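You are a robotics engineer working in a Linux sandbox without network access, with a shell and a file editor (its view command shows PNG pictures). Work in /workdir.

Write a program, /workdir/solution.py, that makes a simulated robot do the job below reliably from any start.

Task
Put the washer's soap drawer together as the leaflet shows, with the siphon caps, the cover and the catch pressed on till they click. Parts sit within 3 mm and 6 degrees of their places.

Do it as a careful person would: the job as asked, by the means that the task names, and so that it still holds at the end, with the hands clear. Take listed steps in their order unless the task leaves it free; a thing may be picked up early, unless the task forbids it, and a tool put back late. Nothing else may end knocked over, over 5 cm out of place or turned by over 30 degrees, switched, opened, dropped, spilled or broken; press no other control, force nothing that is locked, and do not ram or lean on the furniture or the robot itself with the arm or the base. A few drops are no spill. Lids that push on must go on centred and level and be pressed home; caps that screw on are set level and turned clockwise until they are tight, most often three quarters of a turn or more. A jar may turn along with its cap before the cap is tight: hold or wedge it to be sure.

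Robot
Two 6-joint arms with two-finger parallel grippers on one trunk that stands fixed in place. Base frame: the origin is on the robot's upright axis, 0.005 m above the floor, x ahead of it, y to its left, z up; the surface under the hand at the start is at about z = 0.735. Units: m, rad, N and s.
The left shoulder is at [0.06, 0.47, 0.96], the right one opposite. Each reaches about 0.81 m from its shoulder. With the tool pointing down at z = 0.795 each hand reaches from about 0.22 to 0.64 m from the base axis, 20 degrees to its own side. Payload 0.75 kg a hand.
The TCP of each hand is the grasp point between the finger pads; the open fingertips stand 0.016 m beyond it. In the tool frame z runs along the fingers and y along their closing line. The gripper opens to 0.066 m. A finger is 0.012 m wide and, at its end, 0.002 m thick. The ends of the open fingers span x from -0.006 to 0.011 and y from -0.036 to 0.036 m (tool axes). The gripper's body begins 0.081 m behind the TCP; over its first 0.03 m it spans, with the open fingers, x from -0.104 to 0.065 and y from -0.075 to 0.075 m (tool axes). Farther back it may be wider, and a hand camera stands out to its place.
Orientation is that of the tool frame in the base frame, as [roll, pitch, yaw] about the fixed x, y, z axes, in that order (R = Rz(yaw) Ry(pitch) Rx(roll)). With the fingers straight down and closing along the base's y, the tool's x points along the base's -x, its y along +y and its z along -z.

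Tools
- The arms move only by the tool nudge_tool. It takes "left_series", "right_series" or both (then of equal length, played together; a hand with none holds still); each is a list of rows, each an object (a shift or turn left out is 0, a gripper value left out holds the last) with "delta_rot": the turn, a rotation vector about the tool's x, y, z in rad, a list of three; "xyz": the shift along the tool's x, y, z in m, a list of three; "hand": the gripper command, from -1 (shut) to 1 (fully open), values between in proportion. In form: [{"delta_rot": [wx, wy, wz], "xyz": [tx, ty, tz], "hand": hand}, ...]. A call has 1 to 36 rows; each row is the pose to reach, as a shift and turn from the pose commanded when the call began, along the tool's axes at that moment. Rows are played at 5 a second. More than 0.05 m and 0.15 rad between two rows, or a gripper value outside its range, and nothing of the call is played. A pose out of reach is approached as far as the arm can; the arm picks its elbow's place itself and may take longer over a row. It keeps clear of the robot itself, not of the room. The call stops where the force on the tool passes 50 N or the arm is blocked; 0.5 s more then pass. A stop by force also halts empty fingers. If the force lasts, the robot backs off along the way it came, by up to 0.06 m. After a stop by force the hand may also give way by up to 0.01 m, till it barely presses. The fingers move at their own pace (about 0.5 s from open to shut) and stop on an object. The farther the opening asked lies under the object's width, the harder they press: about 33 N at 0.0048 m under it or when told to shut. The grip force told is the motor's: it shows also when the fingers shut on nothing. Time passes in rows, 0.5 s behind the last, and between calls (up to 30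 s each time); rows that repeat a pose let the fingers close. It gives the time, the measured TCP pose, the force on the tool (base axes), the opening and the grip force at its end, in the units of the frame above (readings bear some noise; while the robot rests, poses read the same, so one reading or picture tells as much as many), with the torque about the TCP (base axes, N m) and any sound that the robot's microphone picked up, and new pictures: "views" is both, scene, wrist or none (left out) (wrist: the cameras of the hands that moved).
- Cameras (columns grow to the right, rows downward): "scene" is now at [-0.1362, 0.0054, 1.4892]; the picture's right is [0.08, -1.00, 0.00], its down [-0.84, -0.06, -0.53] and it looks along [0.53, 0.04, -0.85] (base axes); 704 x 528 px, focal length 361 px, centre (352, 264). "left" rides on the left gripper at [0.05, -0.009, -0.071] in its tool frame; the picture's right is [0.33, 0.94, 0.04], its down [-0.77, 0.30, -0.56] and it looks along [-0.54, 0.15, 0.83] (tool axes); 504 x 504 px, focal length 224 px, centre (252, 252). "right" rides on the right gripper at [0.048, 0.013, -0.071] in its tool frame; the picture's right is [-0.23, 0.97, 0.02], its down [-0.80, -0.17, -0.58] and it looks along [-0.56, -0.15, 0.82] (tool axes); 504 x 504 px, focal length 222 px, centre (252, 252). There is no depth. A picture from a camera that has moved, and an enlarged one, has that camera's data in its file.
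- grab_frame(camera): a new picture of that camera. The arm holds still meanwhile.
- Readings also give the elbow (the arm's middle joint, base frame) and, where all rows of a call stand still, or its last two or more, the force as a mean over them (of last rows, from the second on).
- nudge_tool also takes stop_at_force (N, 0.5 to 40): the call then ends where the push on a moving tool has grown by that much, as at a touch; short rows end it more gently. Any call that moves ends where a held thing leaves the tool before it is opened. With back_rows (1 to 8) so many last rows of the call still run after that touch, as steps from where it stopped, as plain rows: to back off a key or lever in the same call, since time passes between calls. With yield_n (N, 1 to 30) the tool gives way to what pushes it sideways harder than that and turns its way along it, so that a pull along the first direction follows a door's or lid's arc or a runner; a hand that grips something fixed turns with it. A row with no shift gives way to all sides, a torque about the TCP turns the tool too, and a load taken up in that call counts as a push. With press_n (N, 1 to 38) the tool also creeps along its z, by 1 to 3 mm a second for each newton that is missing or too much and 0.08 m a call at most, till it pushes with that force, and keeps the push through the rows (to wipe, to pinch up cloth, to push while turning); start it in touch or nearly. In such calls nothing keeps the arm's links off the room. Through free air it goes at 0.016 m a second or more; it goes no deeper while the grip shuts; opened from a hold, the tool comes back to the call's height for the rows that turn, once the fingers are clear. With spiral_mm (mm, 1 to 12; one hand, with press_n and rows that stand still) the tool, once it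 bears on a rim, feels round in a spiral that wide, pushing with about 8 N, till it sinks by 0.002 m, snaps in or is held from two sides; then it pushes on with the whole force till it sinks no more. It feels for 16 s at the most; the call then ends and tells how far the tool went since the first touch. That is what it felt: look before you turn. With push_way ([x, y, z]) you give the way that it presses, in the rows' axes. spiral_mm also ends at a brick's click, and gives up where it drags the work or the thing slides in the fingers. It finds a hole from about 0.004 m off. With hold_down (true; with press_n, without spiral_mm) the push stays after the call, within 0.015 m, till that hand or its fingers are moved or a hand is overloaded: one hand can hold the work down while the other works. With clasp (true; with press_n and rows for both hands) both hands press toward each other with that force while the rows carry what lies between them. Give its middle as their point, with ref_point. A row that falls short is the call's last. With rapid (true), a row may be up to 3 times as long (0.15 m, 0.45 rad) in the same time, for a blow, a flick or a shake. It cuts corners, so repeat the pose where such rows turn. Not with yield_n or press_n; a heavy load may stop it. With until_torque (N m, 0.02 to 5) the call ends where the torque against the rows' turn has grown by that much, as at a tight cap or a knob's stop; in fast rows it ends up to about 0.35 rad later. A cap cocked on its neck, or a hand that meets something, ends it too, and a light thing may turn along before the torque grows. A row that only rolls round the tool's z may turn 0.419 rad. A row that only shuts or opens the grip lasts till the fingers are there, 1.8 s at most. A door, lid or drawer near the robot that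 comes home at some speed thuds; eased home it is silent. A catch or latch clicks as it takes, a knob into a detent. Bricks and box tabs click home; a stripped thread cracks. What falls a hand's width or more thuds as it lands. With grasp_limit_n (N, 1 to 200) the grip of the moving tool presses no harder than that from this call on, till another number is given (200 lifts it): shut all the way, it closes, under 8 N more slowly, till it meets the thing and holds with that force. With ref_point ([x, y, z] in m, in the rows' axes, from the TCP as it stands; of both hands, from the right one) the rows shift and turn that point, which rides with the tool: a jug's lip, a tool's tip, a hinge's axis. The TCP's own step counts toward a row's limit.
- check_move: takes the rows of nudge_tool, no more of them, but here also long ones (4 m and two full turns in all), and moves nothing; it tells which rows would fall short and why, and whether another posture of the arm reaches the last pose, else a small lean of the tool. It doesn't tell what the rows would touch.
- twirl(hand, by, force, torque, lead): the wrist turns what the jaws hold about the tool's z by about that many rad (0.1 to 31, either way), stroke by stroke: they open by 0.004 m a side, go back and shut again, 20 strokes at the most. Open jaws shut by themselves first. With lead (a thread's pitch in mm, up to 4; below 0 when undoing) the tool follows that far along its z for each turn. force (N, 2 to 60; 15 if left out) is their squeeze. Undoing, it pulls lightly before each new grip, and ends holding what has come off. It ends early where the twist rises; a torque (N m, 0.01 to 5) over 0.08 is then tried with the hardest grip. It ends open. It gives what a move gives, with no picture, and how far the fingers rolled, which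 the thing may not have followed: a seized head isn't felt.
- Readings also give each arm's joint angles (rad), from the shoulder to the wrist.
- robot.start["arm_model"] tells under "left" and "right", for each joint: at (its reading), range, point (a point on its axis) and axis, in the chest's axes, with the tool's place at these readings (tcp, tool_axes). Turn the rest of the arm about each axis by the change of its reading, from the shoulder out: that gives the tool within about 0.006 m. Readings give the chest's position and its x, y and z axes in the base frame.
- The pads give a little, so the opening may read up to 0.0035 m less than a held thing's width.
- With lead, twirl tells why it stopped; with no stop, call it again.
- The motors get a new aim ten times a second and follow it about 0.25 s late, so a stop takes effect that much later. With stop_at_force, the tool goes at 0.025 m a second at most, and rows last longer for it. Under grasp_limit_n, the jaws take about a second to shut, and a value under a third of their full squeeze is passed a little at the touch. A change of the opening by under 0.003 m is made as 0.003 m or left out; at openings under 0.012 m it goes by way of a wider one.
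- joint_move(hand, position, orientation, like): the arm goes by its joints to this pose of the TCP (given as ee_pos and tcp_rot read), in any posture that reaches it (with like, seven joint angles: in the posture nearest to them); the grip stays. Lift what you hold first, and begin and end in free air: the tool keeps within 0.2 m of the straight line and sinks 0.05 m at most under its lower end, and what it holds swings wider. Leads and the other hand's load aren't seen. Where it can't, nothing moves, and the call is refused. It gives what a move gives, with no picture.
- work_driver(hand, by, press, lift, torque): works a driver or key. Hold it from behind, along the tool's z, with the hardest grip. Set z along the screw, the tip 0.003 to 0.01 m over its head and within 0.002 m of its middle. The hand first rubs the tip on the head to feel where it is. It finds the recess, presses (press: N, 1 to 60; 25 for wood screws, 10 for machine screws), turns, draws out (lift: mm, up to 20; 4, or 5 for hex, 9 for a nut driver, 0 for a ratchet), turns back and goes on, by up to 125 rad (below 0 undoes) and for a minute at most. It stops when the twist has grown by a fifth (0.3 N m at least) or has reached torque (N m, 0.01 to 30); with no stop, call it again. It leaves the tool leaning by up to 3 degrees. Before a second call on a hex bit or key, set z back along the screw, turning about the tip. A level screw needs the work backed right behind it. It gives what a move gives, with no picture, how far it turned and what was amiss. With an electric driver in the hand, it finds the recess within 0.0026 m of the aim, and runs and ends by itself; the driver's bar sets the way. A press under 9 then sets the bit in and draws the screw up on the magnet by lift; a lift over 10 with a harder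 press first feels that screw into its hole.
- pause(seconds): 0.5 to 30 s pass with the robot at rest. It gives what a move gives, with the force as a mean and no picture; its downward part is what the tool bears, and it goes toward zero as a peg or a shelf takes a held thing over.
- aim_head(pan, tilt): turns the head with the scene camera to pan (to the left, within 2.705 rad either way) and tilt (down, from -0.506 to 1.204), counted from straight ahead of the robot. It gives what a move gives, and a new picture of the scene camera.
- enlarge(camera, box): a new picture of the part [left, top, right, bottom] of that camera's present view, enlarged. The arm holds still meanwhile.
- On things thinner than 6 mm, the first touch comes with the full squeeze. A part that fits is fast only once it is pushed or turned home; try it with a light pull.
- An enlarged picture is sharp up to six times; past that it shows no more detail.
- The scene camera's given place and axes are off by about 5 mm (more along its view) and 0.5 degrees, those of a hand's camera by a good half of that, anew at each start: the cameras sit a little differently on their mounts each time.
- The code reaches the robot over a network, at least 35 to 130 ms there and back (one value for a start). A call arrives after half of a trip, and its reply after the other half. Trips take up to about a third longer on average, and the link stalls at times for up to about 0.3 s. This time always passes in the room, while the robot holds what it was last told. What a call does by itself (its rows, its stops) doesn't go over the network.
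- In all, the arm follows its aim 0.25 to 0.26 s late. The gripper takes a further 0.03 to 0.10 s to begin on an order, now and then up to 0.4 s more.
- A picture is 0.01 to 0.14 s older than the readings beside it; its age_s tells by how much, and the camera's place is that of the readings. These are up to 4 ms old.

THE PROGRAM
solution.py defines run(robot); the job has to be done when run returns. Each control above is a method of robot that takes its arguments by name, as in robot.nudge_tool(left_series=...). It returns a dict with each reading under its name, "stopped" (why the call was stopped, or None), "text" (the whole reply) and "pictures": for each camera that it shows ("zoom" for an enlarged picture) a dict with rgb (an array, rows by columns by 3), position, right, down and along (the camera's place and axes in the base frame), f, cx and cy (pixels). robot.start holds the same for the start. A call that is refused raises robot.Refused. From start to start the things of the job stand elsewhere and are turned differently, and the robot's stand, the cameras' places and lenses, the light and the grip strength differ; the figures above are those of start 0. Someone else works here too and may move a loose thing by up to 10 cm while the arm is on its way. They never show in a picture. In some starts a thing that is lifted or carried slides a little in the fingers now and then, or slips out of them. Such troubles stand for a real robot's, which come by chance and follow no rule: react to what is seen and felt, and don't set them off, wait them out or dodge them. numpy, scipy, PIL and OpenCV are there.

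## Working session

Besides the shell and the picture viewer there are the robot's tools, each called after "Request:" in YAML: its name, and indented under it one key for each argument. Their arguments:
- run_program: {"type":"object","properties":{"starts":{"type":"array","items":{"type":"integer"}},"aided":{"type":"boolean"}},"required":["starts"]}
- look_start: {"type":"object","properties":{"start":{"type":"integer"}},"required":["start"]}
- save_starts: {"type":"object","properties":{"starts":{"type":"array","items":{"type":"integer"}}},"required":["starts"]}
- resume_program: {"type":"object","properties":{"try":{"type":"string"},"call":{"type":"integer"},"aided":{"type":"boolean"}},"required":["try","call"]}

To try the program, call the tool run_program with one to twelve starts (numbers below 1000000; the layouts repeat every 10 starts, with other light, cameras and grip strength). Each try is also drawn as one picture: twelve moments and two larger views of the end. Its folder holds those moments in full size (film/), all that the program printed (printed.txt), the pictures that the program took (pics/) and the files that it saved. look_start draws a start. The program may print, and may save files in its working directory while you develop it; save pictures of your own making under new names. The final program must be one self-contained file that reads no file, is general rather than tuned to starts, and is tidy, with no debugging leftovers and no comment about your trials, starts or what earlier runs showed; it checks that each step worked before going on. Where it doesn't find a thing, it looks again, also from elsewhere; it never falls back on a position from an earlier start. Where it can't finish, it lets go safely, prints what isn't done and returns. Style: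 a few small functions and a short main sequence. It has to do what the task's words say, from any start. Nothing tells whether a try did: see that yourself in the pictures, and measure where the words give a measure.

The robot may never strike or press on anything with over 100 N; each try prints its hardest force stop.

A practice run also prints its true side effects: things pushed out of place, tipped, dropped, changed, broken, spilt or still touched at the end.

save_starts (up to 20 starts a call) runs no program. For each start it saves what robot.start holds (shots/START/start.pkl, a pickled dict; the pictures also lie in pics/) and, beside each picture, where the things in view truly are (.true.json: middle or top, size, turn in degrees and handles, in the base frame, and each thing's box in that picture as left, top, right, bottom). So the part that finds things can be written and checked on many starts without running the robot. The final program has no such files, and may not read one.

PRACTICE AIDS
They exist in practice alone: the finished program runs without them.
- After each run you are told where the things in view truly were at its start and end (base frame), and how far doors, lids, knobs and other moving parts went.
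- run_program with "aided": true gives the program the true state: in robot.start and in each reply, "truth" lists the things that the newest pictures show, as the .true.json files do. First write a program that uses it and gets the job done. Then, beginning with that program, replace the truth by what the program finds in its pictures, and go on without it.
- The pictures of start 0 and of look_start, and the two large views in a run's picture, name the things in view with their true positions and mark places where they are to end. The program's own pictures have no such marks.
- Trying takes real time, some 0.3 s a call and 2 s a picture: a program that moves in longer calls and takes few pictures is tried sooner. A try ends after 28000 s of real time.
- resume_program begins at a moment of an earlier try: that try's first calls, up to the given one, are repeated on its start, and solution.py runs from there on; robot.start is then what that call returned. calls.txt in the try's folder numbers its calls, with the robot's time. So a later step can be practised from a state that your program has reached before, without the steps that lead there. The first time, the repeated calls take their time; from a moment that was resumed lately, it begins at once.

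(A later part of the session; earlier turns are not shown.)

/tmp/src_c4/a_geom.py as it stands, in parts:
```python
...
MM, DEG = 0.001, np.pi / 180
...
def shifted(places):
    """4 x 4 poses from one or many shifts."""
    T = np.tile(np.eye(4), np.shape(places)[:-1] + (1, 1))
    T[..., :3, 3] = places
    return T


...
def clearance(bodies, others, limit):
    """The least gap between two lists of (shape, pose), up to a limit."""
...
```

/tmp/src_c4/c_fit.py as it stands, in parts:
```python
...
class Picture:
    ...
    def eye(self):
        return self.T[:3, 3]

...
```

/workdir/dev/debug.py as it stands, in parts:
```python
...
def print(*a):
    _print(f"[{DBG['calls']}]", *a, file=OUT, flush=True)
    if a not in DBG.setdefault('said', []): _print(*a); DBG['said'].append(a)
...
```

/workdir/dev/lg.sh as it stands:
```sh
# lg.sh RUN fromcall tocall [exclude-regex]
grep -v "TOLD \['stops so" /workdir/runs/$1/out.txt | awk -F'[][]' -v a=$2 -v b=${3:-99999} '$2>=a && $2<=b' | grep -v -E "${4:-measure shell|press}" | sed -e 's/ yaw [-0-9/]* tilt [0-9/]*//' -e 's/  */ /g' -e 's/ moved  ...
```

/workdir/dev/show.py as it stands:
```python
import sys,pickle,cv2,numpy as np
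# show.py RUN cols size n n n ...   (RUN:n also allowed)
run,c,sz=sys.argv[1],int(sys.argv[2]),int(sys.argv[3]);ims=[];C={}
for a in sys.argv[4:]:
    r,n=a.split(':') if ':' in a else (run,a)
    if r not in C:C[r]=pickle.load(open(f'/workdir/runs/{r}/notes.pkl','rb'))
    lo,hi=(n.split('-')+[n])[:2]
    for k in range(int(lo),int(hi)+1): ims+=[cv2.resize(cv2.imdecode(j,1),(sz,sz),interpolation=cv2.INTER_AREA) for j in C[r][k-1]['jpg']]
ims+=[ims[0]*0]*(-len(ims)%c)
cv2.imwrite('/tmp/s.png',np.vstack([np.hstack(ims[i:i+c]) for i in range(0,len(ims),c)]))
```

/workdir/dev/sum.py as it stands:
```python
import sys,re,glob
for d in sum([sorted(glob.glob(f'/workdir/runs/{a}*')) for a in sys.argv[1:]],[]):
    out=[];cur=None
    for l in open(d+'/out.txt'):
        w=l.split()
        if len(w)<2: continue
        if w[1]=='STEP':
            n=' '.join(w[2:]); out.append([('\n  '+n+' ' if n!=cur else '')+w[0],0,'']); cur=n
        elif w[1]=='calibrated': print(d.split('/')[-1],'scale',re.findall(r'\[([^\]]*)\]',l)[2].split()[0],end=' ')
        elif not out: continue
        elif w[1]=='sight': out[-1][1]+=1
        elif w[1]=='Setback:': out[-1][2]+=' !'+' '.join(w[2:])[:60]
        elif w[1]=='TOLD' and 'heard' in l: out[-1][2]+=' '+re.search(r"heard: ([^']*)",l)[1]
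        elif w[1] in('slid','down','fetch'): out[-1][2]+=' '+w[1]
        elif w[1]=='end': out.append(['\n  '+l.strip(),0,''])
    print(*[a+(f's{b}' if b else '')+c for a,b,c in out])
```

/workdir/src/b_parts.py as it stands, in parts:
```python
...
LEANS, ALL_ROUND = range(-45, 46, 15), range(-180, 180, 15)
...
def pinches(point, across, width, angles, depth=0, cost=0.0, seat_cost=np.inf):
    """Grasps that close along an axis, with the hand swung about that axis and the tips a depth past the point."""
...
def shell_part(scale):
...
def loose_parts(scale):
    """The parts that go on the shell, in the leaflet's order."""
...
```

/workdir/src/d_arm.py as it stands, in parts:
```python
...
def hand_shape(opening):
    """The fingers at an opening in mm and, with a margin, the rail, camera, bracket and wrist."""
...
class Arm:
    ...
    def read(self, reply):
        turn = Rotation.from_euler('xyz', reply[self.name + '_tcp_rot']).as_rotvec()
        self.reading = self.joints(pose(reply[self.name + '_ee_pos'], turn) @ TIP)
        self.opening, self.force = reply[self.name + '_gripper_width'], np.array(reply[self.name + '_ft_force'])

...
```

Request:
run_program:
  starts: [21,27,26,28,29,35,30,36]
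  aided: true

```text
start 21: the program ran to its end; ended at 1034 s after 601 calls; force stops 0; side effects: none; picture: runs/029_start21/film.png
truly, at the start (base frame, m): soap drawer shell middle [0.475, -0.082, 0.766], turned 92.0 degrees; liquid gate middle [0.443, -0.232, 0.782], turned 91.0 degrees; powder comb middle [0.47, -0.258, 0.782], turned 85.0 degrees; drawer front middle [0.577, 0.315, 0.777], turned 89.0 degrees; siphon cap middle [0.495, -0.479, 0.745], turned -68.0 degrees; siphon cap middle [0.667, -0.326, 0.745], turned 28.0 degrees; softener cover middle [0.474, 0.117, 0.747], turned -111.0 degrees; drawer catch middle [0.578, -0.259, 0.741], turned -49.0 degrees; slotted board middle [0.46, -0.296, 0.747], turned -90.0 degrees
truly, at the end (base frame, m): soap drawer shell middle [0.325, -0.047, 0.766], turned 92.0 degrees; liquid gate middle [0.274, -0.084, 0.776], turned 92.0 degrees; powder comb middle [0.36, -0.081, 0.776], turned 92.0 degrees; drawer front middle [0.458, -0.047, 0.777], turned -88.0 degrees; siphon cap middle [0.271, -0.008, 0.764], turned -114.0 degrees; siphon cap middle [0.38, -0.004, 0.764], turned -155.0 degrees; softener cover middle [0.326, -0.006, 0.803], turned -88.0 degrees; drawer catch middle [0.214, -0.086, 0.797], turned -87.0 degrees; slotted board middle [0.46, -0.296, 0.747], turned -90.0 degrees
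Setback: the front does not lie as planned.
Setback: the front has not gone home.
The soap drawer is assembled.

start 27: the program ran to its end; ended at 1051 s after 697 calls; force stops 0; side effects: none; picture: runs/029_start27/film.png
truly, at the start (base frame, m): soap drawer shell middle [0.549, -0.011, 0.781], turned 69.0 degrees; liquid gate middle [0.544, -0.208, 0.796], turned 44.0 degrees; powder comb middle [0.58, -0.233, 0.796], turned 33.0 degrees; drawer front middle [0.464, 0.357, 0.791], turned 150.0 degrees; siphon cap middle [0.577, -0.32, 0.765], turned -40.0 degrees; siphon cap middle [0.651, -0.177, 0.76], turned 49.0 degrees; softener cover middle [0.401, 0.153, 0.762], turned 93.0 degrees; drawer catch middle [0.599, 0.19, 0.755], turned 114.0 degrees; slotted board middle [0.536, -0.259, 0.762], turned -136.0 degrees
truly, at the end (base frame, m): soap drawer shell middle [0.368, -0.035, 0.781], turned 98.0 degrees; liquid gate middle [0.321, -0.077, 0.79], turned 98.0 degrees; powder comb middle [0.406, -0.066, 0.79], turned 97.0 degrees; drawer front middle [0.489, -0.019, 0.791], turned 98.0 degrees; siphon cap middle [0.311, -0.001, 0.779], turned -114.0 degrees; softener cover middle [0.364, 0.006, 0.817], turned -82.0 degrees; drawer catch middle [0.262, -0.085, 0.811], turned 97.0 degrees; slotted board middle [0.536, -0.259, 0.762], turned -136.0 degrees
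Setback: the gate does not lie as planned.
The soap drawer is assembled.

start 26: the program ran to its end; ended at 1230 s after 632 calls; force stops 0; side effects: none; picture: runs/029_start26/film.png
truly, at the start (base frame, m): soap drawer shell middle [0.486, -0.011, 0.762], turned -1.0 degrees; liquid gate middle [0.456, -0.308, 0.777], turned 98.0 degrees; powder comb middle [0.494, -0.284, 0.777], turned 87.0 degrees; drawer front middle [0.665, 0.26, 0.772], turned 77.0 degrees; siphon cap middle [0.381, -0.333, 0.743], turned -125.0 degrees; siphon cap middle [0.593, -0.287, 0.743], turned -142.0 degrees; softener cover middle [0.489, 0.296, 0.745], turned 138.0 degrees; drawer catch middle [0.502, -0.446, 0.738], turned -171.0 degrees; slotted board middle [0.5, -0.325, 0.745], turned -83.0 degrees
truly, at the end (base frame, m): soap drawer shell middle [0.344, -0.021, 0.762], turned 118.0 degrees; liquid gate middle [0.317, -0.079, 0.76], turned 175.0 degrees; powder comb middle [0.387, -0.035, 0.771], turned 118.0 degrees; drawer front middle [0.665, 0.26, 0.772], turned 77.0 degrees; softener cover middle [0.328, 0.013, 0.796], turned -62.0 degrees; drawer catch middle [0.502, -0.446, 0.738], turned -171.0 degrees; slotted board middle [0.5, -0.325, 0.745], turned -83.0 degrees
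Setback: the fingers do not get around the shell.
Setback: the right arm stopped: stopped in row 19 (right hand): the held thing left the tool; the commanded pose is now the measured one.
Setback: no hand gets at the gate.
Not done: gate, catch, front.

start 28: the program ran to its end; ended at 1041 s after 578 calls; force stops 0; side effects: none; picture: runs/029_start28/film.png
truly, at the start (base frame, m): soap drawer shell middle [0.548, 0.033, 0.771], turned 95.0 degrees; liquid gate middle [0.484, -0.208, 0.786], turned 101.0 degrees; powder comb middle [0.523, -0.202, 0.786], turned 99.0 degrees; drawer front middle [0.432, 0.297, 0.781], turned 15.0 degrees; siphon cap middle [0.586, -0.099, 0.749], turned 45.0 degrees; siphon cap middle [0.417, -0.281, 0.749], turned -175.0 degrees; softener cover middle [0.522, 0.171, 0.751], turned -84.0 degrees; drawer catch middle [0.398, -0.222, 0.745], turned 129.0 degrees; slotted board middle [0.524, -0.244, 0.751], turned -79.0 degrees
truly, at the end (base frame, m): soap drawer shell middle [0.336, -0.037, 0.771], turned 150.0 degrees; liquid gate middle [0.342, -0.101, 0.78], turned 150.0 degrees; powder comb middle [0.385, -0.025, 0.78], turned 150.0 degrees; drawer front middle [0.398, 0.07, 0.781], turned 151.0 degrees; siphon cap middle [0.328, 0.033, 0.768], turned -31.0 degrees; softener cover middle [0.301, -0.015, 0.808], turned 150.0 degrees; drawer catch middle [0.312, -0.153, 0.801], turned -29.0 degrees; slotted board middle [0.524, -0.244, 0.751], turned -79.0 degrees
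Setback: the fingers missed the shell.
Setback: the fingers do not get around the rear cap.
The soap drawer is assembled.

start 29: the program ran to its end; ended at 945 s after 608 calls; force stops 0; side effects: none; picture: runs/029_start29/film.png
truly, at the start (base frame, m): soap drawer shell middle [0.438, -0.07, 0.774], turned 91.0 degrees; liquid gate middle [0.544, -0.312, 0.789], turned 80.0 degrees; powder comb middle [0.605, -0.323, 0.789], turned 80.0 degrees; drawer front middle [0.624, 0.291, 0.784], turned 7.0 degrees; siphon cap middle [0.636, -0.162, 0.753], turned 34.0 degrees; siphon cap middle [0.423, -0.464, 0.753], turned -48.0 degrees; softener cover middle [0.444, 0.092, 0.755], turned -92.0 degrees; drawer catch middle [0.598, -0.022, 0.748], turned -81.0 degrees; slotted board middle [0.567, -0.358, 0.755], turned -100.0 degrees
truly, at the end (base frame, m): soap drawer shell middle [0.385, -0.148, 0.774], turned 179.0 degrees; liquid gate middle [0.421, -0.201, 0.783], turned 179.0 degrees; powder comb middle [0.422, -0.115, 0.783], turned 179.0 degrees; drawer front middle [0.387, -0.026, 0.784], turned 180.0 degrees; siphon cap middle [0.344, -0.2, 0.772], turned -31.0 degrees; softener cover middle [0.344, -0.146, 0.81], turned 180.0 degrees; drawer catch middle [0.42, -0.26, 0.804], turned 179.0 degrees; slotted board middle [0.565, -0.358, 0.755], turned -100.0 degrees
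Setback: the fingers do not get around the front.
The soap drawer is assembled.

start 35: the program ran to its end; ended at 1160 s after 774 calls; force stops 0; side effects: none; picture: runs/029_start35/film.png
truly, at the start (base frame, m): soap drawer shell middle [0.5, -0.073, 0.772], turned 68.0 degrees; liquid gate middle [0.338, -0.315, 0.786], turned -85.0 degrees; powder comb middle [0.413, -0.303, 0.786], turned 96.0 degrees; drawer front middle [0.528, 0.296, 0.782], turned 83.0 degrees; siphon cap middle [0.593, -0.255, 0.754], turned 12.0 degrees; siphon cap middle [0.587, -0.409, 0.754], turned 99.0 degrees; softener cover middle [0.565, 0.095, 0.756], turned -108.0 degrees; drawer catch middle [0.633, -0.168, 0.75], turned 170.0 degrees; slotted board middle [0.389, -0.343, 0.756], turned -84.0 degrees
truly, at the end (base frame, m): soap drawer shell middle [0.364, -0.107, 0.772], turned 159.0 degrees; liquid gate middle [0.378, -0.163, 0.781], turned -21.0 degrees; powder comb middle [0.404, -0.091, 0.781], turned -21.0 degrees; drawer front middle [0.403, -0.005, 0.782], turned 159.0 degrees; siphon cap middle [0.313, -0.138, 0.771], turned 37.0 degrees; softener cover middle [0.33, -0.093, 0.805], turned 159.0 degrees; drawer catch middle [0.358, -0.212, 0.8], turned -21.0 degrees; slotted board middle [0.389, -0.343, 0.756], turned -84.0 degrees
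Setback: the right arm has no clear way.
Setback: the comb has not gone home.
Setback: the catch does not go in.
The soap drawer is assembled.

start 30: the program ran to its end; ended at 854 s after 495 calls; force stops 0; side effects: none; picture: runs/029_start30/film.png
truly, at the start (base frame, m): soap drawer shell middle [0.507, 0.119, 0.765], turned 96.0 degrees; liquid gate middle [0.471, -0.077, 0.779], turned 112.0 degrees; powder comb middle [0.505, -0.062, 0.779], turned 121.0 degrees; drawer front middle [0.574, 0.392, 0.774], turned -178.0 degrees; siphon cap middle [0.617, -0.295, 0.746], turned -67.0 degrees; siphon cap middle [0.705, -0.251, 0.746], turned -24.0 degrees; softener cover middle [0.507, 0.27, 0.748], turned -92.0 degrees; drawer catch middle [0.611, -0.035, 0.741], turned 48.0 degrees; slotted board middle [0.512, -0.101, 0.748], turned -68.0 degrees
truly, at the end (base frame, m): soap drawer shell middle [0.327, 0.049, 0.765], turned 156.0 degrees; liquid gate middle [0.336, -0.008, 0.773], turned 156.0 degrees; powder comb middle [0.368, 0.064, 0.773], turned 156.0 degrees; drawer front middle [0.372, 0.151, 0.774], turned 156.0 degrees; softener cover middle [0.293, 0.066, 0.798], turned 156.0 degrees; drawer catch middle [0.314, -0.057, 0.793], turned 156.0 degrees
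The soap drawer is assembled.

start 36: the program ran to its end; ended at 939 s after 560 calls; force stops 0; side effects: none; picture: runs/029_start36/film.png
truly, at the start (base frame, m): soap drawer shell middle [0.486, -0.012, 0.762], turned -1.0 degrees; liquid gate middle [0.456, -0.308, 0.777], turned 98.0 degrees; powder comb middle [0.494, -0.285, 0.777], turned 87.0 degrees; drawer front middle [0.665, 0.259, 0.772], turned 77.0 degrees; siphon cap middle [0.382, -0.335, 0.743], turned -118.0 degrees; siphon cap middle [0.592, -0.286, 0.743], turned -153.0 degrees; softener cover middle [0.49, 0.295, 0.745], turned 138.0 degrees; drawer catch middle [0.502, -0.447, 0.738], turned -171.0 degrees; slotted board middle [0.5, -0.325, 0.745], turned -83.0 degrees
truly, at the end (base frame, m): soap drawer shell middle [0.348, -0.023, 0.762], turned 120.0 degrees; liquid gate middle [0.322, -0.076, 0.771], turned 120.0 degrees; powder comb middle [0.392, -0.037, 0.771], turned 120.0 degrees; drawer front middle [0.447, 0.032, 0.772], turned 120.0 degrees; siphon cap middle [0.375, 0.035, 0.76], turned -45.0 degrees; siphon cap middle [0.287, -0.014, 0.76], turned -78.0 degrees; softener cover middle [0.331, 0.01, 0.796], turned -60.0 degrees; drawer catch middle [0.275, -0.103, 0.79], turned -60.0 degrees; slotted board middle [0.5, -0.325, 0.745], turned -83.0 degrees
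Setback: the fingers do not get around the shell.
The soap drawer is assembled.
```

```bash
cd /workdir; python3 dev/sum.py 029 | cut -c1-300
```

```text
029_start21 scale 1.05 
  rear cap [73] slid [90]s4 [126]s2 snap 
  front cap [145] down [167]s4 [201]s2 snap 
  cover [217]s11 [272]s2 snap 
  comb [287]s4 [323]s1 
  gate [327]s4 [365]s1 
  catch [369] down [390] down [414]s4 [445]s2 snap 
  front [460] !the front does not lie as planned. [464] down [486] !the front does not lie as planned. [490]s8 [541]s4 !the front has not gone home. [560]s3 !the front has not gone home. [573]s4 
  [601] end real 828 cpu 66 clock 1034.2
029_start26 scale 0.97 
  rear cap [76] !the fingers do not get around the shell. [86] !the fingers do not get around the shell. [96] slid [114] down [138]s4 [171]s2 snap 
  front cap [185] down [207]s4 [239]s2 snap 
  cover [255]s4 [289]s2 snap 
  comb [304]s4 [341]s1 
  gate [345] !the right arm stopped: stopped in row 19 (right hand): the h [360] !no hand gets at the gate. [384] !no hand gets at the gate. [392] !no hand gets at the gate. [414] !no hand gets at the gate. [422] !no hand gets at the gate. [506] !no hand gets at the gate. [516] !no hand gets at the 
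  [632] end real 1011 cpu 178 clock 1229.6
029_start27 scale 1.05 
  rear cap [114] slid [132] fetch down [157]s4 [192]s2 snap 
  front cap [208] down [231]s4 [265]s2 snap 
  cover [280]s9 [330]s2 snap 
  comb [347]s4 [384]s1 
  gate [388] !the gate does not lie as planned. [391]s4 [426]s1 
  catch [430] down [452] down [474]s4 [505]s2 snap 
  front [521] down [543]s36 [690]s1 
  [697] end real 935 cpu 91 clock 1050.6
029_start28 scale 1.06 
  rear cap [85] !the fingers missed the shell. [100] !the fingers missed the shell. [115] !the fingers missed the shell. [130] slid [148] !the fingers do not get around the rear cap. [159] fetch down [181]s4 [215]s2 snap 
  front cap [232]s4 [267]s2 snap 
  cover [285]s4 [319]s2 snap 
  comb [338]s4 [375]s1 
  gate [380]s4 [417]s1 
  catch [421] down [444] down [467]s4 [500]s2 snap 
  front [514]s8 [571]s1 
  [578] end real 839 cpu 66 clock 1040.7
029_start29 scale 1.04 
  rear cap [102] slid [120] down [142]s4 [179]s2 snap 
  front cap [197] down [218]s4 [252]s2 snap 
  cover [270]s4 [308]s2 snap 
  comb [328]s4 [365]s1 
  gate [369]s4 [405]s1 
  catch [409] fetch down [431]s11 [482]s2 snap 
  front [496] !the fingers do not get around the front. [508] down [530]s13 [601]s1 
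  [608] end real 820 cpu 64 clock 944.9
029_start30 scale 0.96 
  rear cap [77] slid [95] down [118]s4 [150]s2 snap 
  front cap [168]s4 [202]s2 snap 
  cover [224]s4 [259]s2 snap 
  comb [278]s4 [315]s1 
  gate [319]s4 [354]s1 
  catch [358] fetch down [379] down [401]s4 [433]s2 snap 
  front [447]s4 [488]s1 
  [495] end real 689 cpu 43 clock 853.5
029_start35 scale 0.93 
  rear cap [135] slid [152] down [173]s4 [206]s2 snap 
  front cap [220]s4 [255]s2 snap 
  cover [269] !the right arm has no clear way. down [294]s6 [335]s2 snap 
  comb [350]s4 [387]s3 !the comb has not gone home. [409]s3 
  gate [430]s4 [465]s1 
  catch [470] down [493]s39 !the catch does not go in. down [643]s4 [676]s2 snap 
  front [691]s13 [767]s1 
  [774] end real 1038 cpu 85 clock 1160.0
029_start36 scale 0.97 
  rear cap [69] !the fingers do not get around the shell. [79] !the fingers do not get around the shell. [89] slid [107] down [131]s4 [164]s2 snap 
  front cap [178] down [200]s4 [233]s2 snap 
  cover [249]s10 [302]s2 snap 
  comb [317]s4 [354]s1 
  gate [358]s4 [394]s1 
  catch [398] down [420] down [442]s4 [472]s2 snap 
  front [488] fetch down [510]s4 [553]s1 
  [560] end real 758 cpu 48 clock 938.6
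```

```bash
cd /workdir && grep "front" runs/029_start21/out.txt | grep -v "front cap" | grep -E "#|Setback" | sed -e 's/  */ /g' -e 's/ moved.*//' | cut -c1-100
```

```text
[50] #21 identify front 0.80/156 err[ 3 -3 3] yaw -90/89 tilt 2/0 0.792 
[464] #146 measure front 0.52/169 err[-2 -4 2] yaw -91/89 tilt 11/0
[464] Setback: the front does not lie as planned.
[467] #147 measure front 0.62/137 err[ 1 -6 7] yaw -91/89 tilt 11/0
[469] #148 measure front 0.62/137 err[ 0 -5 6] yaw -90/89 tilt 14/0
[477] #149 measure front 0.67/84 err[ 2 -6 6] yaw -90/89 tilt 19/2
[480] #150 measure front 0.69/83 err[4 7 7] yaw 60/-120 tilt 1/15
[490] #151 measure front 0.60/253 err[-5 13 8] yaw 59/-120 tilt 3/0
[490] Setback: the front does not lie as planned.
[493] #152 measure front 0.63/237 err[-11 5 6] yaw 59/-120 tilt 6/0
[495] #153 measure front 0.62/244 err[-13 5 6] yaw 59/-120 tilt 9/0
[503] #154 measure front 0.65/120 err[-9 3 1] yaw 59/-120 tilt 1/1
[505] #155 measure front 0.67/119 err[-8 -1 0] yaw 91/-88 tilt 1/1
[509] #157 measure front 0.40/258 err[-9 1 0] yaw 91/-88 tilt 2/1
[512] #159 measure front 0.40/303 err[-8 1 -1] yaw 93/-87 tilt 2/1
[515] #161 measure front 0.42/303 err[-7 2 -3] yaw 91/-88 tilt 1/1
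[520] #163 measure front 0.38/316 err[-7 1 -3] yaw 92/-89 tilt 1/0
[523] #165 measure front 0.39/301 err[-7 2 -3] yaw 91/-89 tilt 2/0
[526] #167 measure front 0.41/299 err[-7 2 -2] yaw 91/-89 tilt 2/0
[529] #169 measure front 0.38/318 err[-8 1 -1] yaw 92/-89 tilt 2/1
[538] #171 measure front 0.45/237 err[-6 2 0] yaw 93/-89 tilt 1/1
[546] #173 measure front 0.52/247 err[-13 1 0] yaw 92/-88 tilt 1/0
[552] #175 measure front 0.58/199 err[-13 5 8] yaw 92/-88 tilt 7/0
[556] #177 measure front 0.58/132 err[-3 4 -9] yaw 92/-88 tilt 2/0
[560] #179 measure front 0.52/253 err[-12 1 0] yaw 92/-88 tilt 0/0
[560] Setback: the front has not gone home.
[563] #181 measure front 0.52/255 err[-12 1 0] yaw 92/-88 tilt 1/0
[569] #183 measure front 0.58/202 err[-12 5 7] yaw 91/-88 tilt 6/0
[573] #185 measure front 0.56/147 err[ -5 3 -10] yaw 91/-88 tilt 2/0
[573] Setback: the front has not gone home.
[576] #187 measure front 0.59/129 err[ -2 4 -10] yaw 92/-88 tilt 2/0
[580] #189 measure front 0.53/255 err[-12 1 0] yaw 92/-88 tilt 0/0
[586] #191 measure front 0.51/194 err[-9 4 -4] yaw 92/-88 tilt 3/0
[600] #193 measure front 0.48/257 err[-8 5 -1] yaw 91/-88 tilt 1/0
```

```bash
cd /workdir && python3 dev/show.py 029_start21 3 340 21 146 151 154 173 193; for s in 27 28 29 30 35 36; do grep "measure front 0" runs/029_start$s/out.txt | awk '{printf "%s ",substr($5,3,2)}' | cut -c1-150; echo; done
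```

```text
81 82 72 78 69 70 66 67 50 57 58 55 51 52 50 51 51 51 51 49 50 52 56 57 56 54 54 54 56 57 59 61 61 60 61 61 61 61 62 61 64 63 84 84 84 

88 87 79 69 82 84 85 87 87 87 86 68 75 

90 89 88 88 78 77 82 81 79 72 69 80 80 80 79 79 79 80 78 80 87 85 84 78 

84 89 81 80 86 88 90 77 79 

89 86 74 69 68 61 84 84 84 84 74 73 70 70 70 78 79 70 

81 82 77 77 90 80 81 80 85 83 85 83 78 
```

View /tmp/s.png

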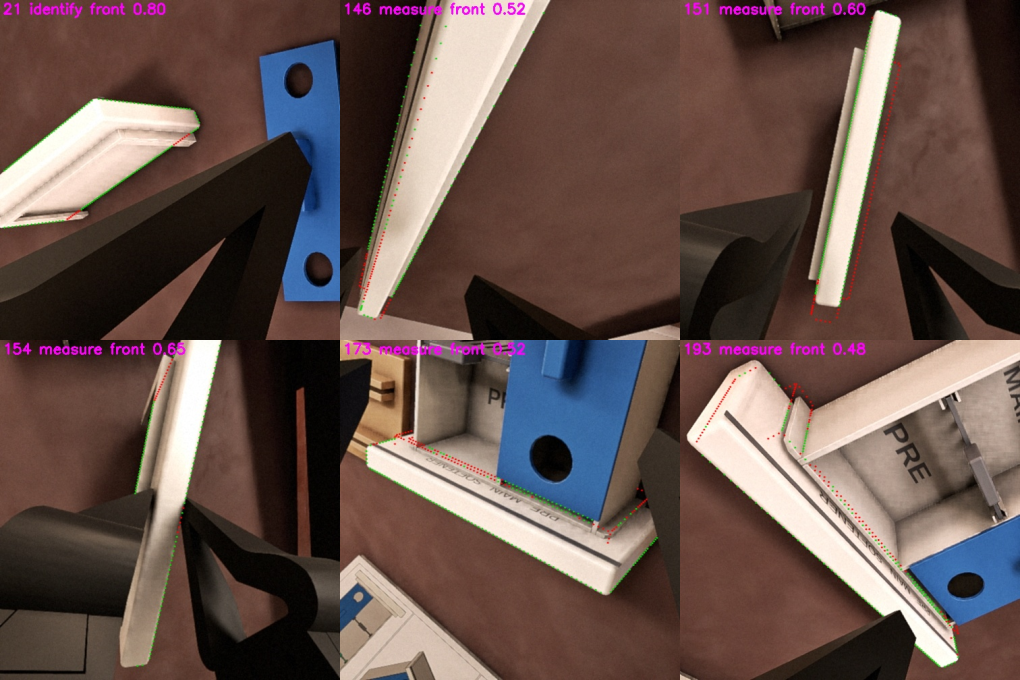

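```bash
cd /workdir && S='s/\] \[[^]]*\] TRUE/] T/'; W=125 sh dev/lg.sh 029_start27 560 690 "measure|steer" | sed "$S" | awk 'NR%3==0' ; W=125 sh dev/lg.sh 029_start35 505 640 "measure|steer" | sed "$S" | awk 'NR%3==0'; W=125 sh dev/lg.sh 029_start35 385 430 "steer|press|measure shell" | sed "$S"; W=130 sh dev/lg.sh 029_start26 76 110 "xx"; W=130 sh dev/lg.sh 029_start28 85 160 "measure"
```

```text
[571] sight front right [-1.5 1.3 71.7 0.2 -0.1 -0.3] T [-27. 1.1 69.4]
[582] sight front right [-0.2 -0.5 60.9 -0.7 -1.5 -0.] T [-26. 0.9 58.4]
[591] sight front right [0.7 -1.6 59.8 -0.8 -0.4 -1.5] T [-24.2 -0.4 58.4]
[600] sight front right [-0.4 2.6 59.6 -1.6 -0.7 -1.5] T [-27.2 0.1 58.4]
[611] sight front right [-4.1 -0.9 60.9 -0.7 -2.5 0.1] T [-26.2 -0.1 58.4]
[621] sight front right [0.2 -0.2 58.9 -1.1 -3.1 -0.2] T [-23.1 0.5 56.4]
[629] sight front right [-1.2 0.3 91. -0.2 -3.5 -0.1] T [-22.1 0.4 87.4]
[641] sight front right [-1.3 -1. 64.1 -0.4 0.9 0.1] T [-12.2 -1. 62.4]
[650] sight front right [-1.1 0.6 64. -0.9 0.6 -0.3] T [-12.9 1.1 62.4]
[659] sight front right [0.2 -0.9 63.8 -0.3 0.7 0.2] T [-11.2 -1.2 62.4]
[668] sight front right [-6.3 -0.4 63.7 -0.3 0.2 0.2] T [-11. -0.2 61.4]
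[687] sight front right [-0.5 -0.2 -1. -0.3 0.4 0.5] T [-1. -0.6 -1.6]
[512] sight catch right [-4. 2.8 51.3 5. 3. 3.4] T [-1.1 1.9 43.]
[523] sight catch right [0.2 -1.3 14.4 -0.5 -0.9 -0.8] T [0.8 -2.8 13.]
[531] sight catch right [0.1 -1.9 14.2 -2.8 -1.2 -2.9] T [0.8 -2.8 13.]
[540] sight catch right [-1.2 0.9 24.1 0.2 -0.2 -0.5] T [-1.2 -0.2 23.]
[551] sight catch right [0.7 -1.6 16.2 -2.9 -0.8 -4.] T [1.7 -2.4 15.]
[562] sight catch left [0.5 0.2 33.6 -0.6 -0.5 -0.1] T [-1.2 -0.4 32.]
[572] sight catch left [-1.1 -1.2 16.3 -0.3 0.1 -0.3] T [-2.7 -2.1 14.]
[581] sight catch left [-0.9 -1.1 16.4 -0.3 0.2 0.3] T [-0.9 -1.3 14.]
[590] sight catch left [-0.6 -0.7 16.4 -0.3 0.1 2.4] T [-2.4 -1.5 14.]
[598] sight catch left [-0.2 0.1 16.2 -0.3 0.2 4.5] T [-2.3 -0.9 14.]
[607] sight catch left [0.2 -1. 24.2 -0.4 0.2 -0.2] T [-0.5 -2.2 23.]
[618] sight catch left [1. -0.2 14.4 -0.8 -0.4 -0.9] T [-0.6 -0.3 13.]
[627] sight catch left [1. -0.7 14.4 -1.2 -0.5 -3.1] T [-0.7 -0.9 13.]
[633] Setback: the catch does not go in.
[387] STEP comb
[391] #113 measure comb 0.59/216 err[-4 -1 2]
[391] sight comb right [0.7 -1. 3.9 -1.3 -0.6 0.7] T [-1.4 -1.6 0.6]
[395] #115 measure comb 0.59/283 err[-3 -1 0]
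[395] sight comb right [-0.6 -0.1 0.6 -0.2 -0.2 -0.] T [-1.4 -1.6 0.6]
[409] #117 measure comb 0.65/213 err[-3 -1 2]
[409] sight comb right [-0.3 -1.2 3.4 -1.7 0.9 0.3] T [-0.4 -1.3 0.6]
[409] Setback: the comb has not gone home.
[409] STEP comb
[412] #119 measure comb 0.66/191 err[-3 -2 1]
[412] sight comb right [-0.5 -1.2 3.1 -1.7 1.2 0.2] T [-0.4 -1.3 0.6]
[416] #121 measure comb 0.60/267 err[-3 -1 -1]
[416] sight comb right [-0.6 -0.1 0.5 -0.5 -0.2 0.1] T [-0.4 -1.3 0.6]
[430] #123 measure comb 0.63/218 err[-4 -1 -1]
[430] sight comb right [0.9 -1.2 1.2 -1. -1.1 0.7] T [-0.4 -1.3 0.6]
[430] STEP gate
[430] station 0.723 0.723
[430] plan gate right 1.02 4 [(6, 0, 0.9, 0, [0.33, -0.32]), (6, 0, 0.2, 0, [0.37, -0.11])]
[76] #30 identify cover 0.90/273 err[3 -1 -2] 0.87 
[76] STEP rear cap
[76] station 13.5 8.3 [0.35 -0.05] 28.7 right 10
[80] #31 measure shell 0.87/561 err[3 -1 0]
[82] #32 measure shell 0.85/492 err[3 -1 0]
[85] Setback: the fingers do not get around the shell.
[86] STEP rear cap
[86] station 13.5 8.13 [0.38 -0.08] -151 right 11
[90] #33 measure shell 0.82/581 err[4 0 1]
[92] #34 measure shell 0.84/493 err[3 0 1]
[95] Setback: the fingers do not get around the shell.
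[96] STEP rear cap
[96] station 13.7 8.24 [0.35 -0.03] 119 left 2
[100] #35 measure shell 0.86/683 err[3 -1 0]
[102] #36 measure shell 0.85/542 err[3 0 1]
[107] at grasp shell [-0.88 1.74 0.29]
[108] closed shell 2.6 12
[110] slid [0.82 2.67 0.81] [-3.1 9.2 7.3]
[85] #39 identify front 0.81/286 err[5 -1 -1] 0.751 
[85] STEP rear cap
[85] station inf 11.2 [0.33 -0.03] 155 right 73
[96] at grasp shell [0.6 -0.45 0.74]
[97] closed shell 8.4 12
[97] Setback: the fingers missed the shell.
[100] STEP rear cap
[100] station inf 11.1 [0.33 -0.03] 155 right 72
[111] at grasp shell [0.92 0.67 -0.15]
[112] closed shell 8 12
[112] Setback: the fingers missed the shell.
[115] STEP rear cap
[115] station inf 11.4 [0.33 -0.03] 155 right 75
[126] at grasp shell [-0.65 -0.7 0.14]
[127] closed shell 8.4 12
[127] Setback: the fingers missed the shell.
[130] STEP rear cap
[130] station inf 11.4 [0.33 -0.03] 155 right 74
[141] at grasp shell [1.67 0.68 2.46]
[142] closed shell 7 12
[144] slid [8.04 -4.92 3.9] [-5.4 -9.2 15.9]
[148] STEP rear cap
[148] station 2.17 2.37
[148] plan rear cap right 12.1 30 [(26, 0, 5.0, 15, [0.58, -0.08]), (26, 0, 0.9, 5, [0.6, -0.38]), (3, 0, 1.2, 39, [0.6, -0.38]), 
[158] Setback: the fingers do not get around the rear cap.
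[159] STEP rear cap
[159] station 2.17 2.37
[159] fetch rear cap right 5.03 28 -0 -5.38 [0.64 -0. -3.98]
```

```bash
cd /workdir && cat > /tmp/t.py <<'E'
exec(open('dev/off.py').read())
sh=shell_part(1)
for pt,ax in (((5,15,44),X),((5,23,44),X),((5,23,46),X),((-73.5,10,40),X),((5,80,44),X),((5,-70,44),X),((-30,-108.5,40),Y),((-8,108.5,45),Y),((36,108.5,42),Y),((73.5,-50,42),X),((73.5,50,42),X)):
    out=[]
    for g,*_ in pinches(pt,ax,3,LEANS):
        g=g.copy(); g[:3,3]*=MM
        out.append(min(clearance([(hand_shape(5),g@shifted(X*d))],[(sh.shape,np.eye(4))],.01) for d in (-.002,0,.002))>0.8*MM and min(clearance([(hand_shape(12),g@shifted(X*d))],[(sh.shape,np.eye(4))],.01) for d in (-.002,0,.002))>1*MM)
    print(pt,np.array(out)*1)
for p in loose_parts(1)[1:]:
    print(p.name,[i for i,(g,w) in enumerate(zip(p.grasps,p.widths)) if clearance([(hand_shape(round(w/MM)+1),g)],[(p.shape,np.eye(4))],.01)<0.2*MM or min(clearance([(hand_shape(round(w/MM)+9),g@shifted(-Z*b))],[(p.shape,np.eye(4))],.01) for b in (0,.01,.02))<1.5*MM],len(p.grasps))
E
python3 /tmp/t.py; grep -E "(measure|identify) front 0" runs/029_start27/out.txt | sed -e 's/  */ /g' -e 's/ moved.*//' | head -11
```

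```text
(5, 15, 44) [0 0 1 1 1 1 0 0 0 0 0 0 0 0]
(5, 23, 44) [0 0 0 0 1 1 1 1 1 1 0 0 0 0]
(5, 23, 46) [0 0 0 0 1 1 1 1 1 1 0 0 0 0]
(-73.5, 10, 40) [0 0 1 1 1 1 1 1 1 1 1 1 0 0]
(5, 80, 44) [0 0 0 0 1 1 1 1 1 1 0 0 0 0]
(5, -70, 44) [0 0 1 1 1 1 1 1 1 1 1 1 0 0]
(-30, -108.5, 40) [0 0 1 1 1 1 1 1 1 1 0 0 0 0]
(-8, 108.5, 45) [0 0 0 0 0 0 0 0 0 0 0 0 0 0]
(36, 108.5, 42) [0 0 0 0 1 1 1 1 1 1 1 1 0 0]
(73.5, -50, 42) [0 0 1 1 1 1 1 1 1 1 1 1 0 1]
(73.5, 50, 42) [1 0 1 1 1 1 1 1 1 1 1 1 0 0]
front cap [] 35
cover [] 14
comb [28, 29, 30, 31, 32, 33, 60, 61, 62, 63, 64, 65] 66
gate [28, 29, 30, 31, 32, 33, 60, 61, 62, 63, 64, 65] 66
catch [] 144
front [0, 1, 12, 13] 14
[49] #21 identify front 0.25/105 err[ 3 -54 -2] yaw -169/150 tilt 1/0 0.107 
[76] #38 identify front 0.38/190 err[ 308 -984 -2] yaw 177/150 tilt 1/0 0.383 
[89] #41 identify front 0.47/89 err[ 329 -1006 66] yaw 142/150 tilt 93/0 0.355 anyhow
[96] #44 identify front 0.29/53 err[ 41 -20 -2] yaw 151/150 tilt 1/0 0.0621 
[105] #48 identify front 0.53/113 err[280 347 -2] yaw -3/150 tilt 0/0 0.447 
[106] #49 identify front 0.87/176 err[-32 20 -4] yaw 151/150 tilt 2/0 0.775 
[525] #168 measure front 0.81/124 err[-32 21 -1] yaw 151/150 tilt 0/0
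[527] #169 measure front 0.82/117 err[-32 22 -1] yaw 151/150 tilt 1/0
[535] #170 measure front 0.72/83 err[-32 22 1] yaw 151/150 tilt 2/1
[537] #171 measure front 0.78/84 err[-21 -20 1] yaw -121/-121 tilt 1/2
[547] #172 measure front 0.69/230 err[-18 -17 2] yaw -119/-120 tilt 1/0
```

```bash
cd /workdir && python3 dev/show.py 029_start27 3 330 21 44 49 168 171 172
```

```text
(no output)
```

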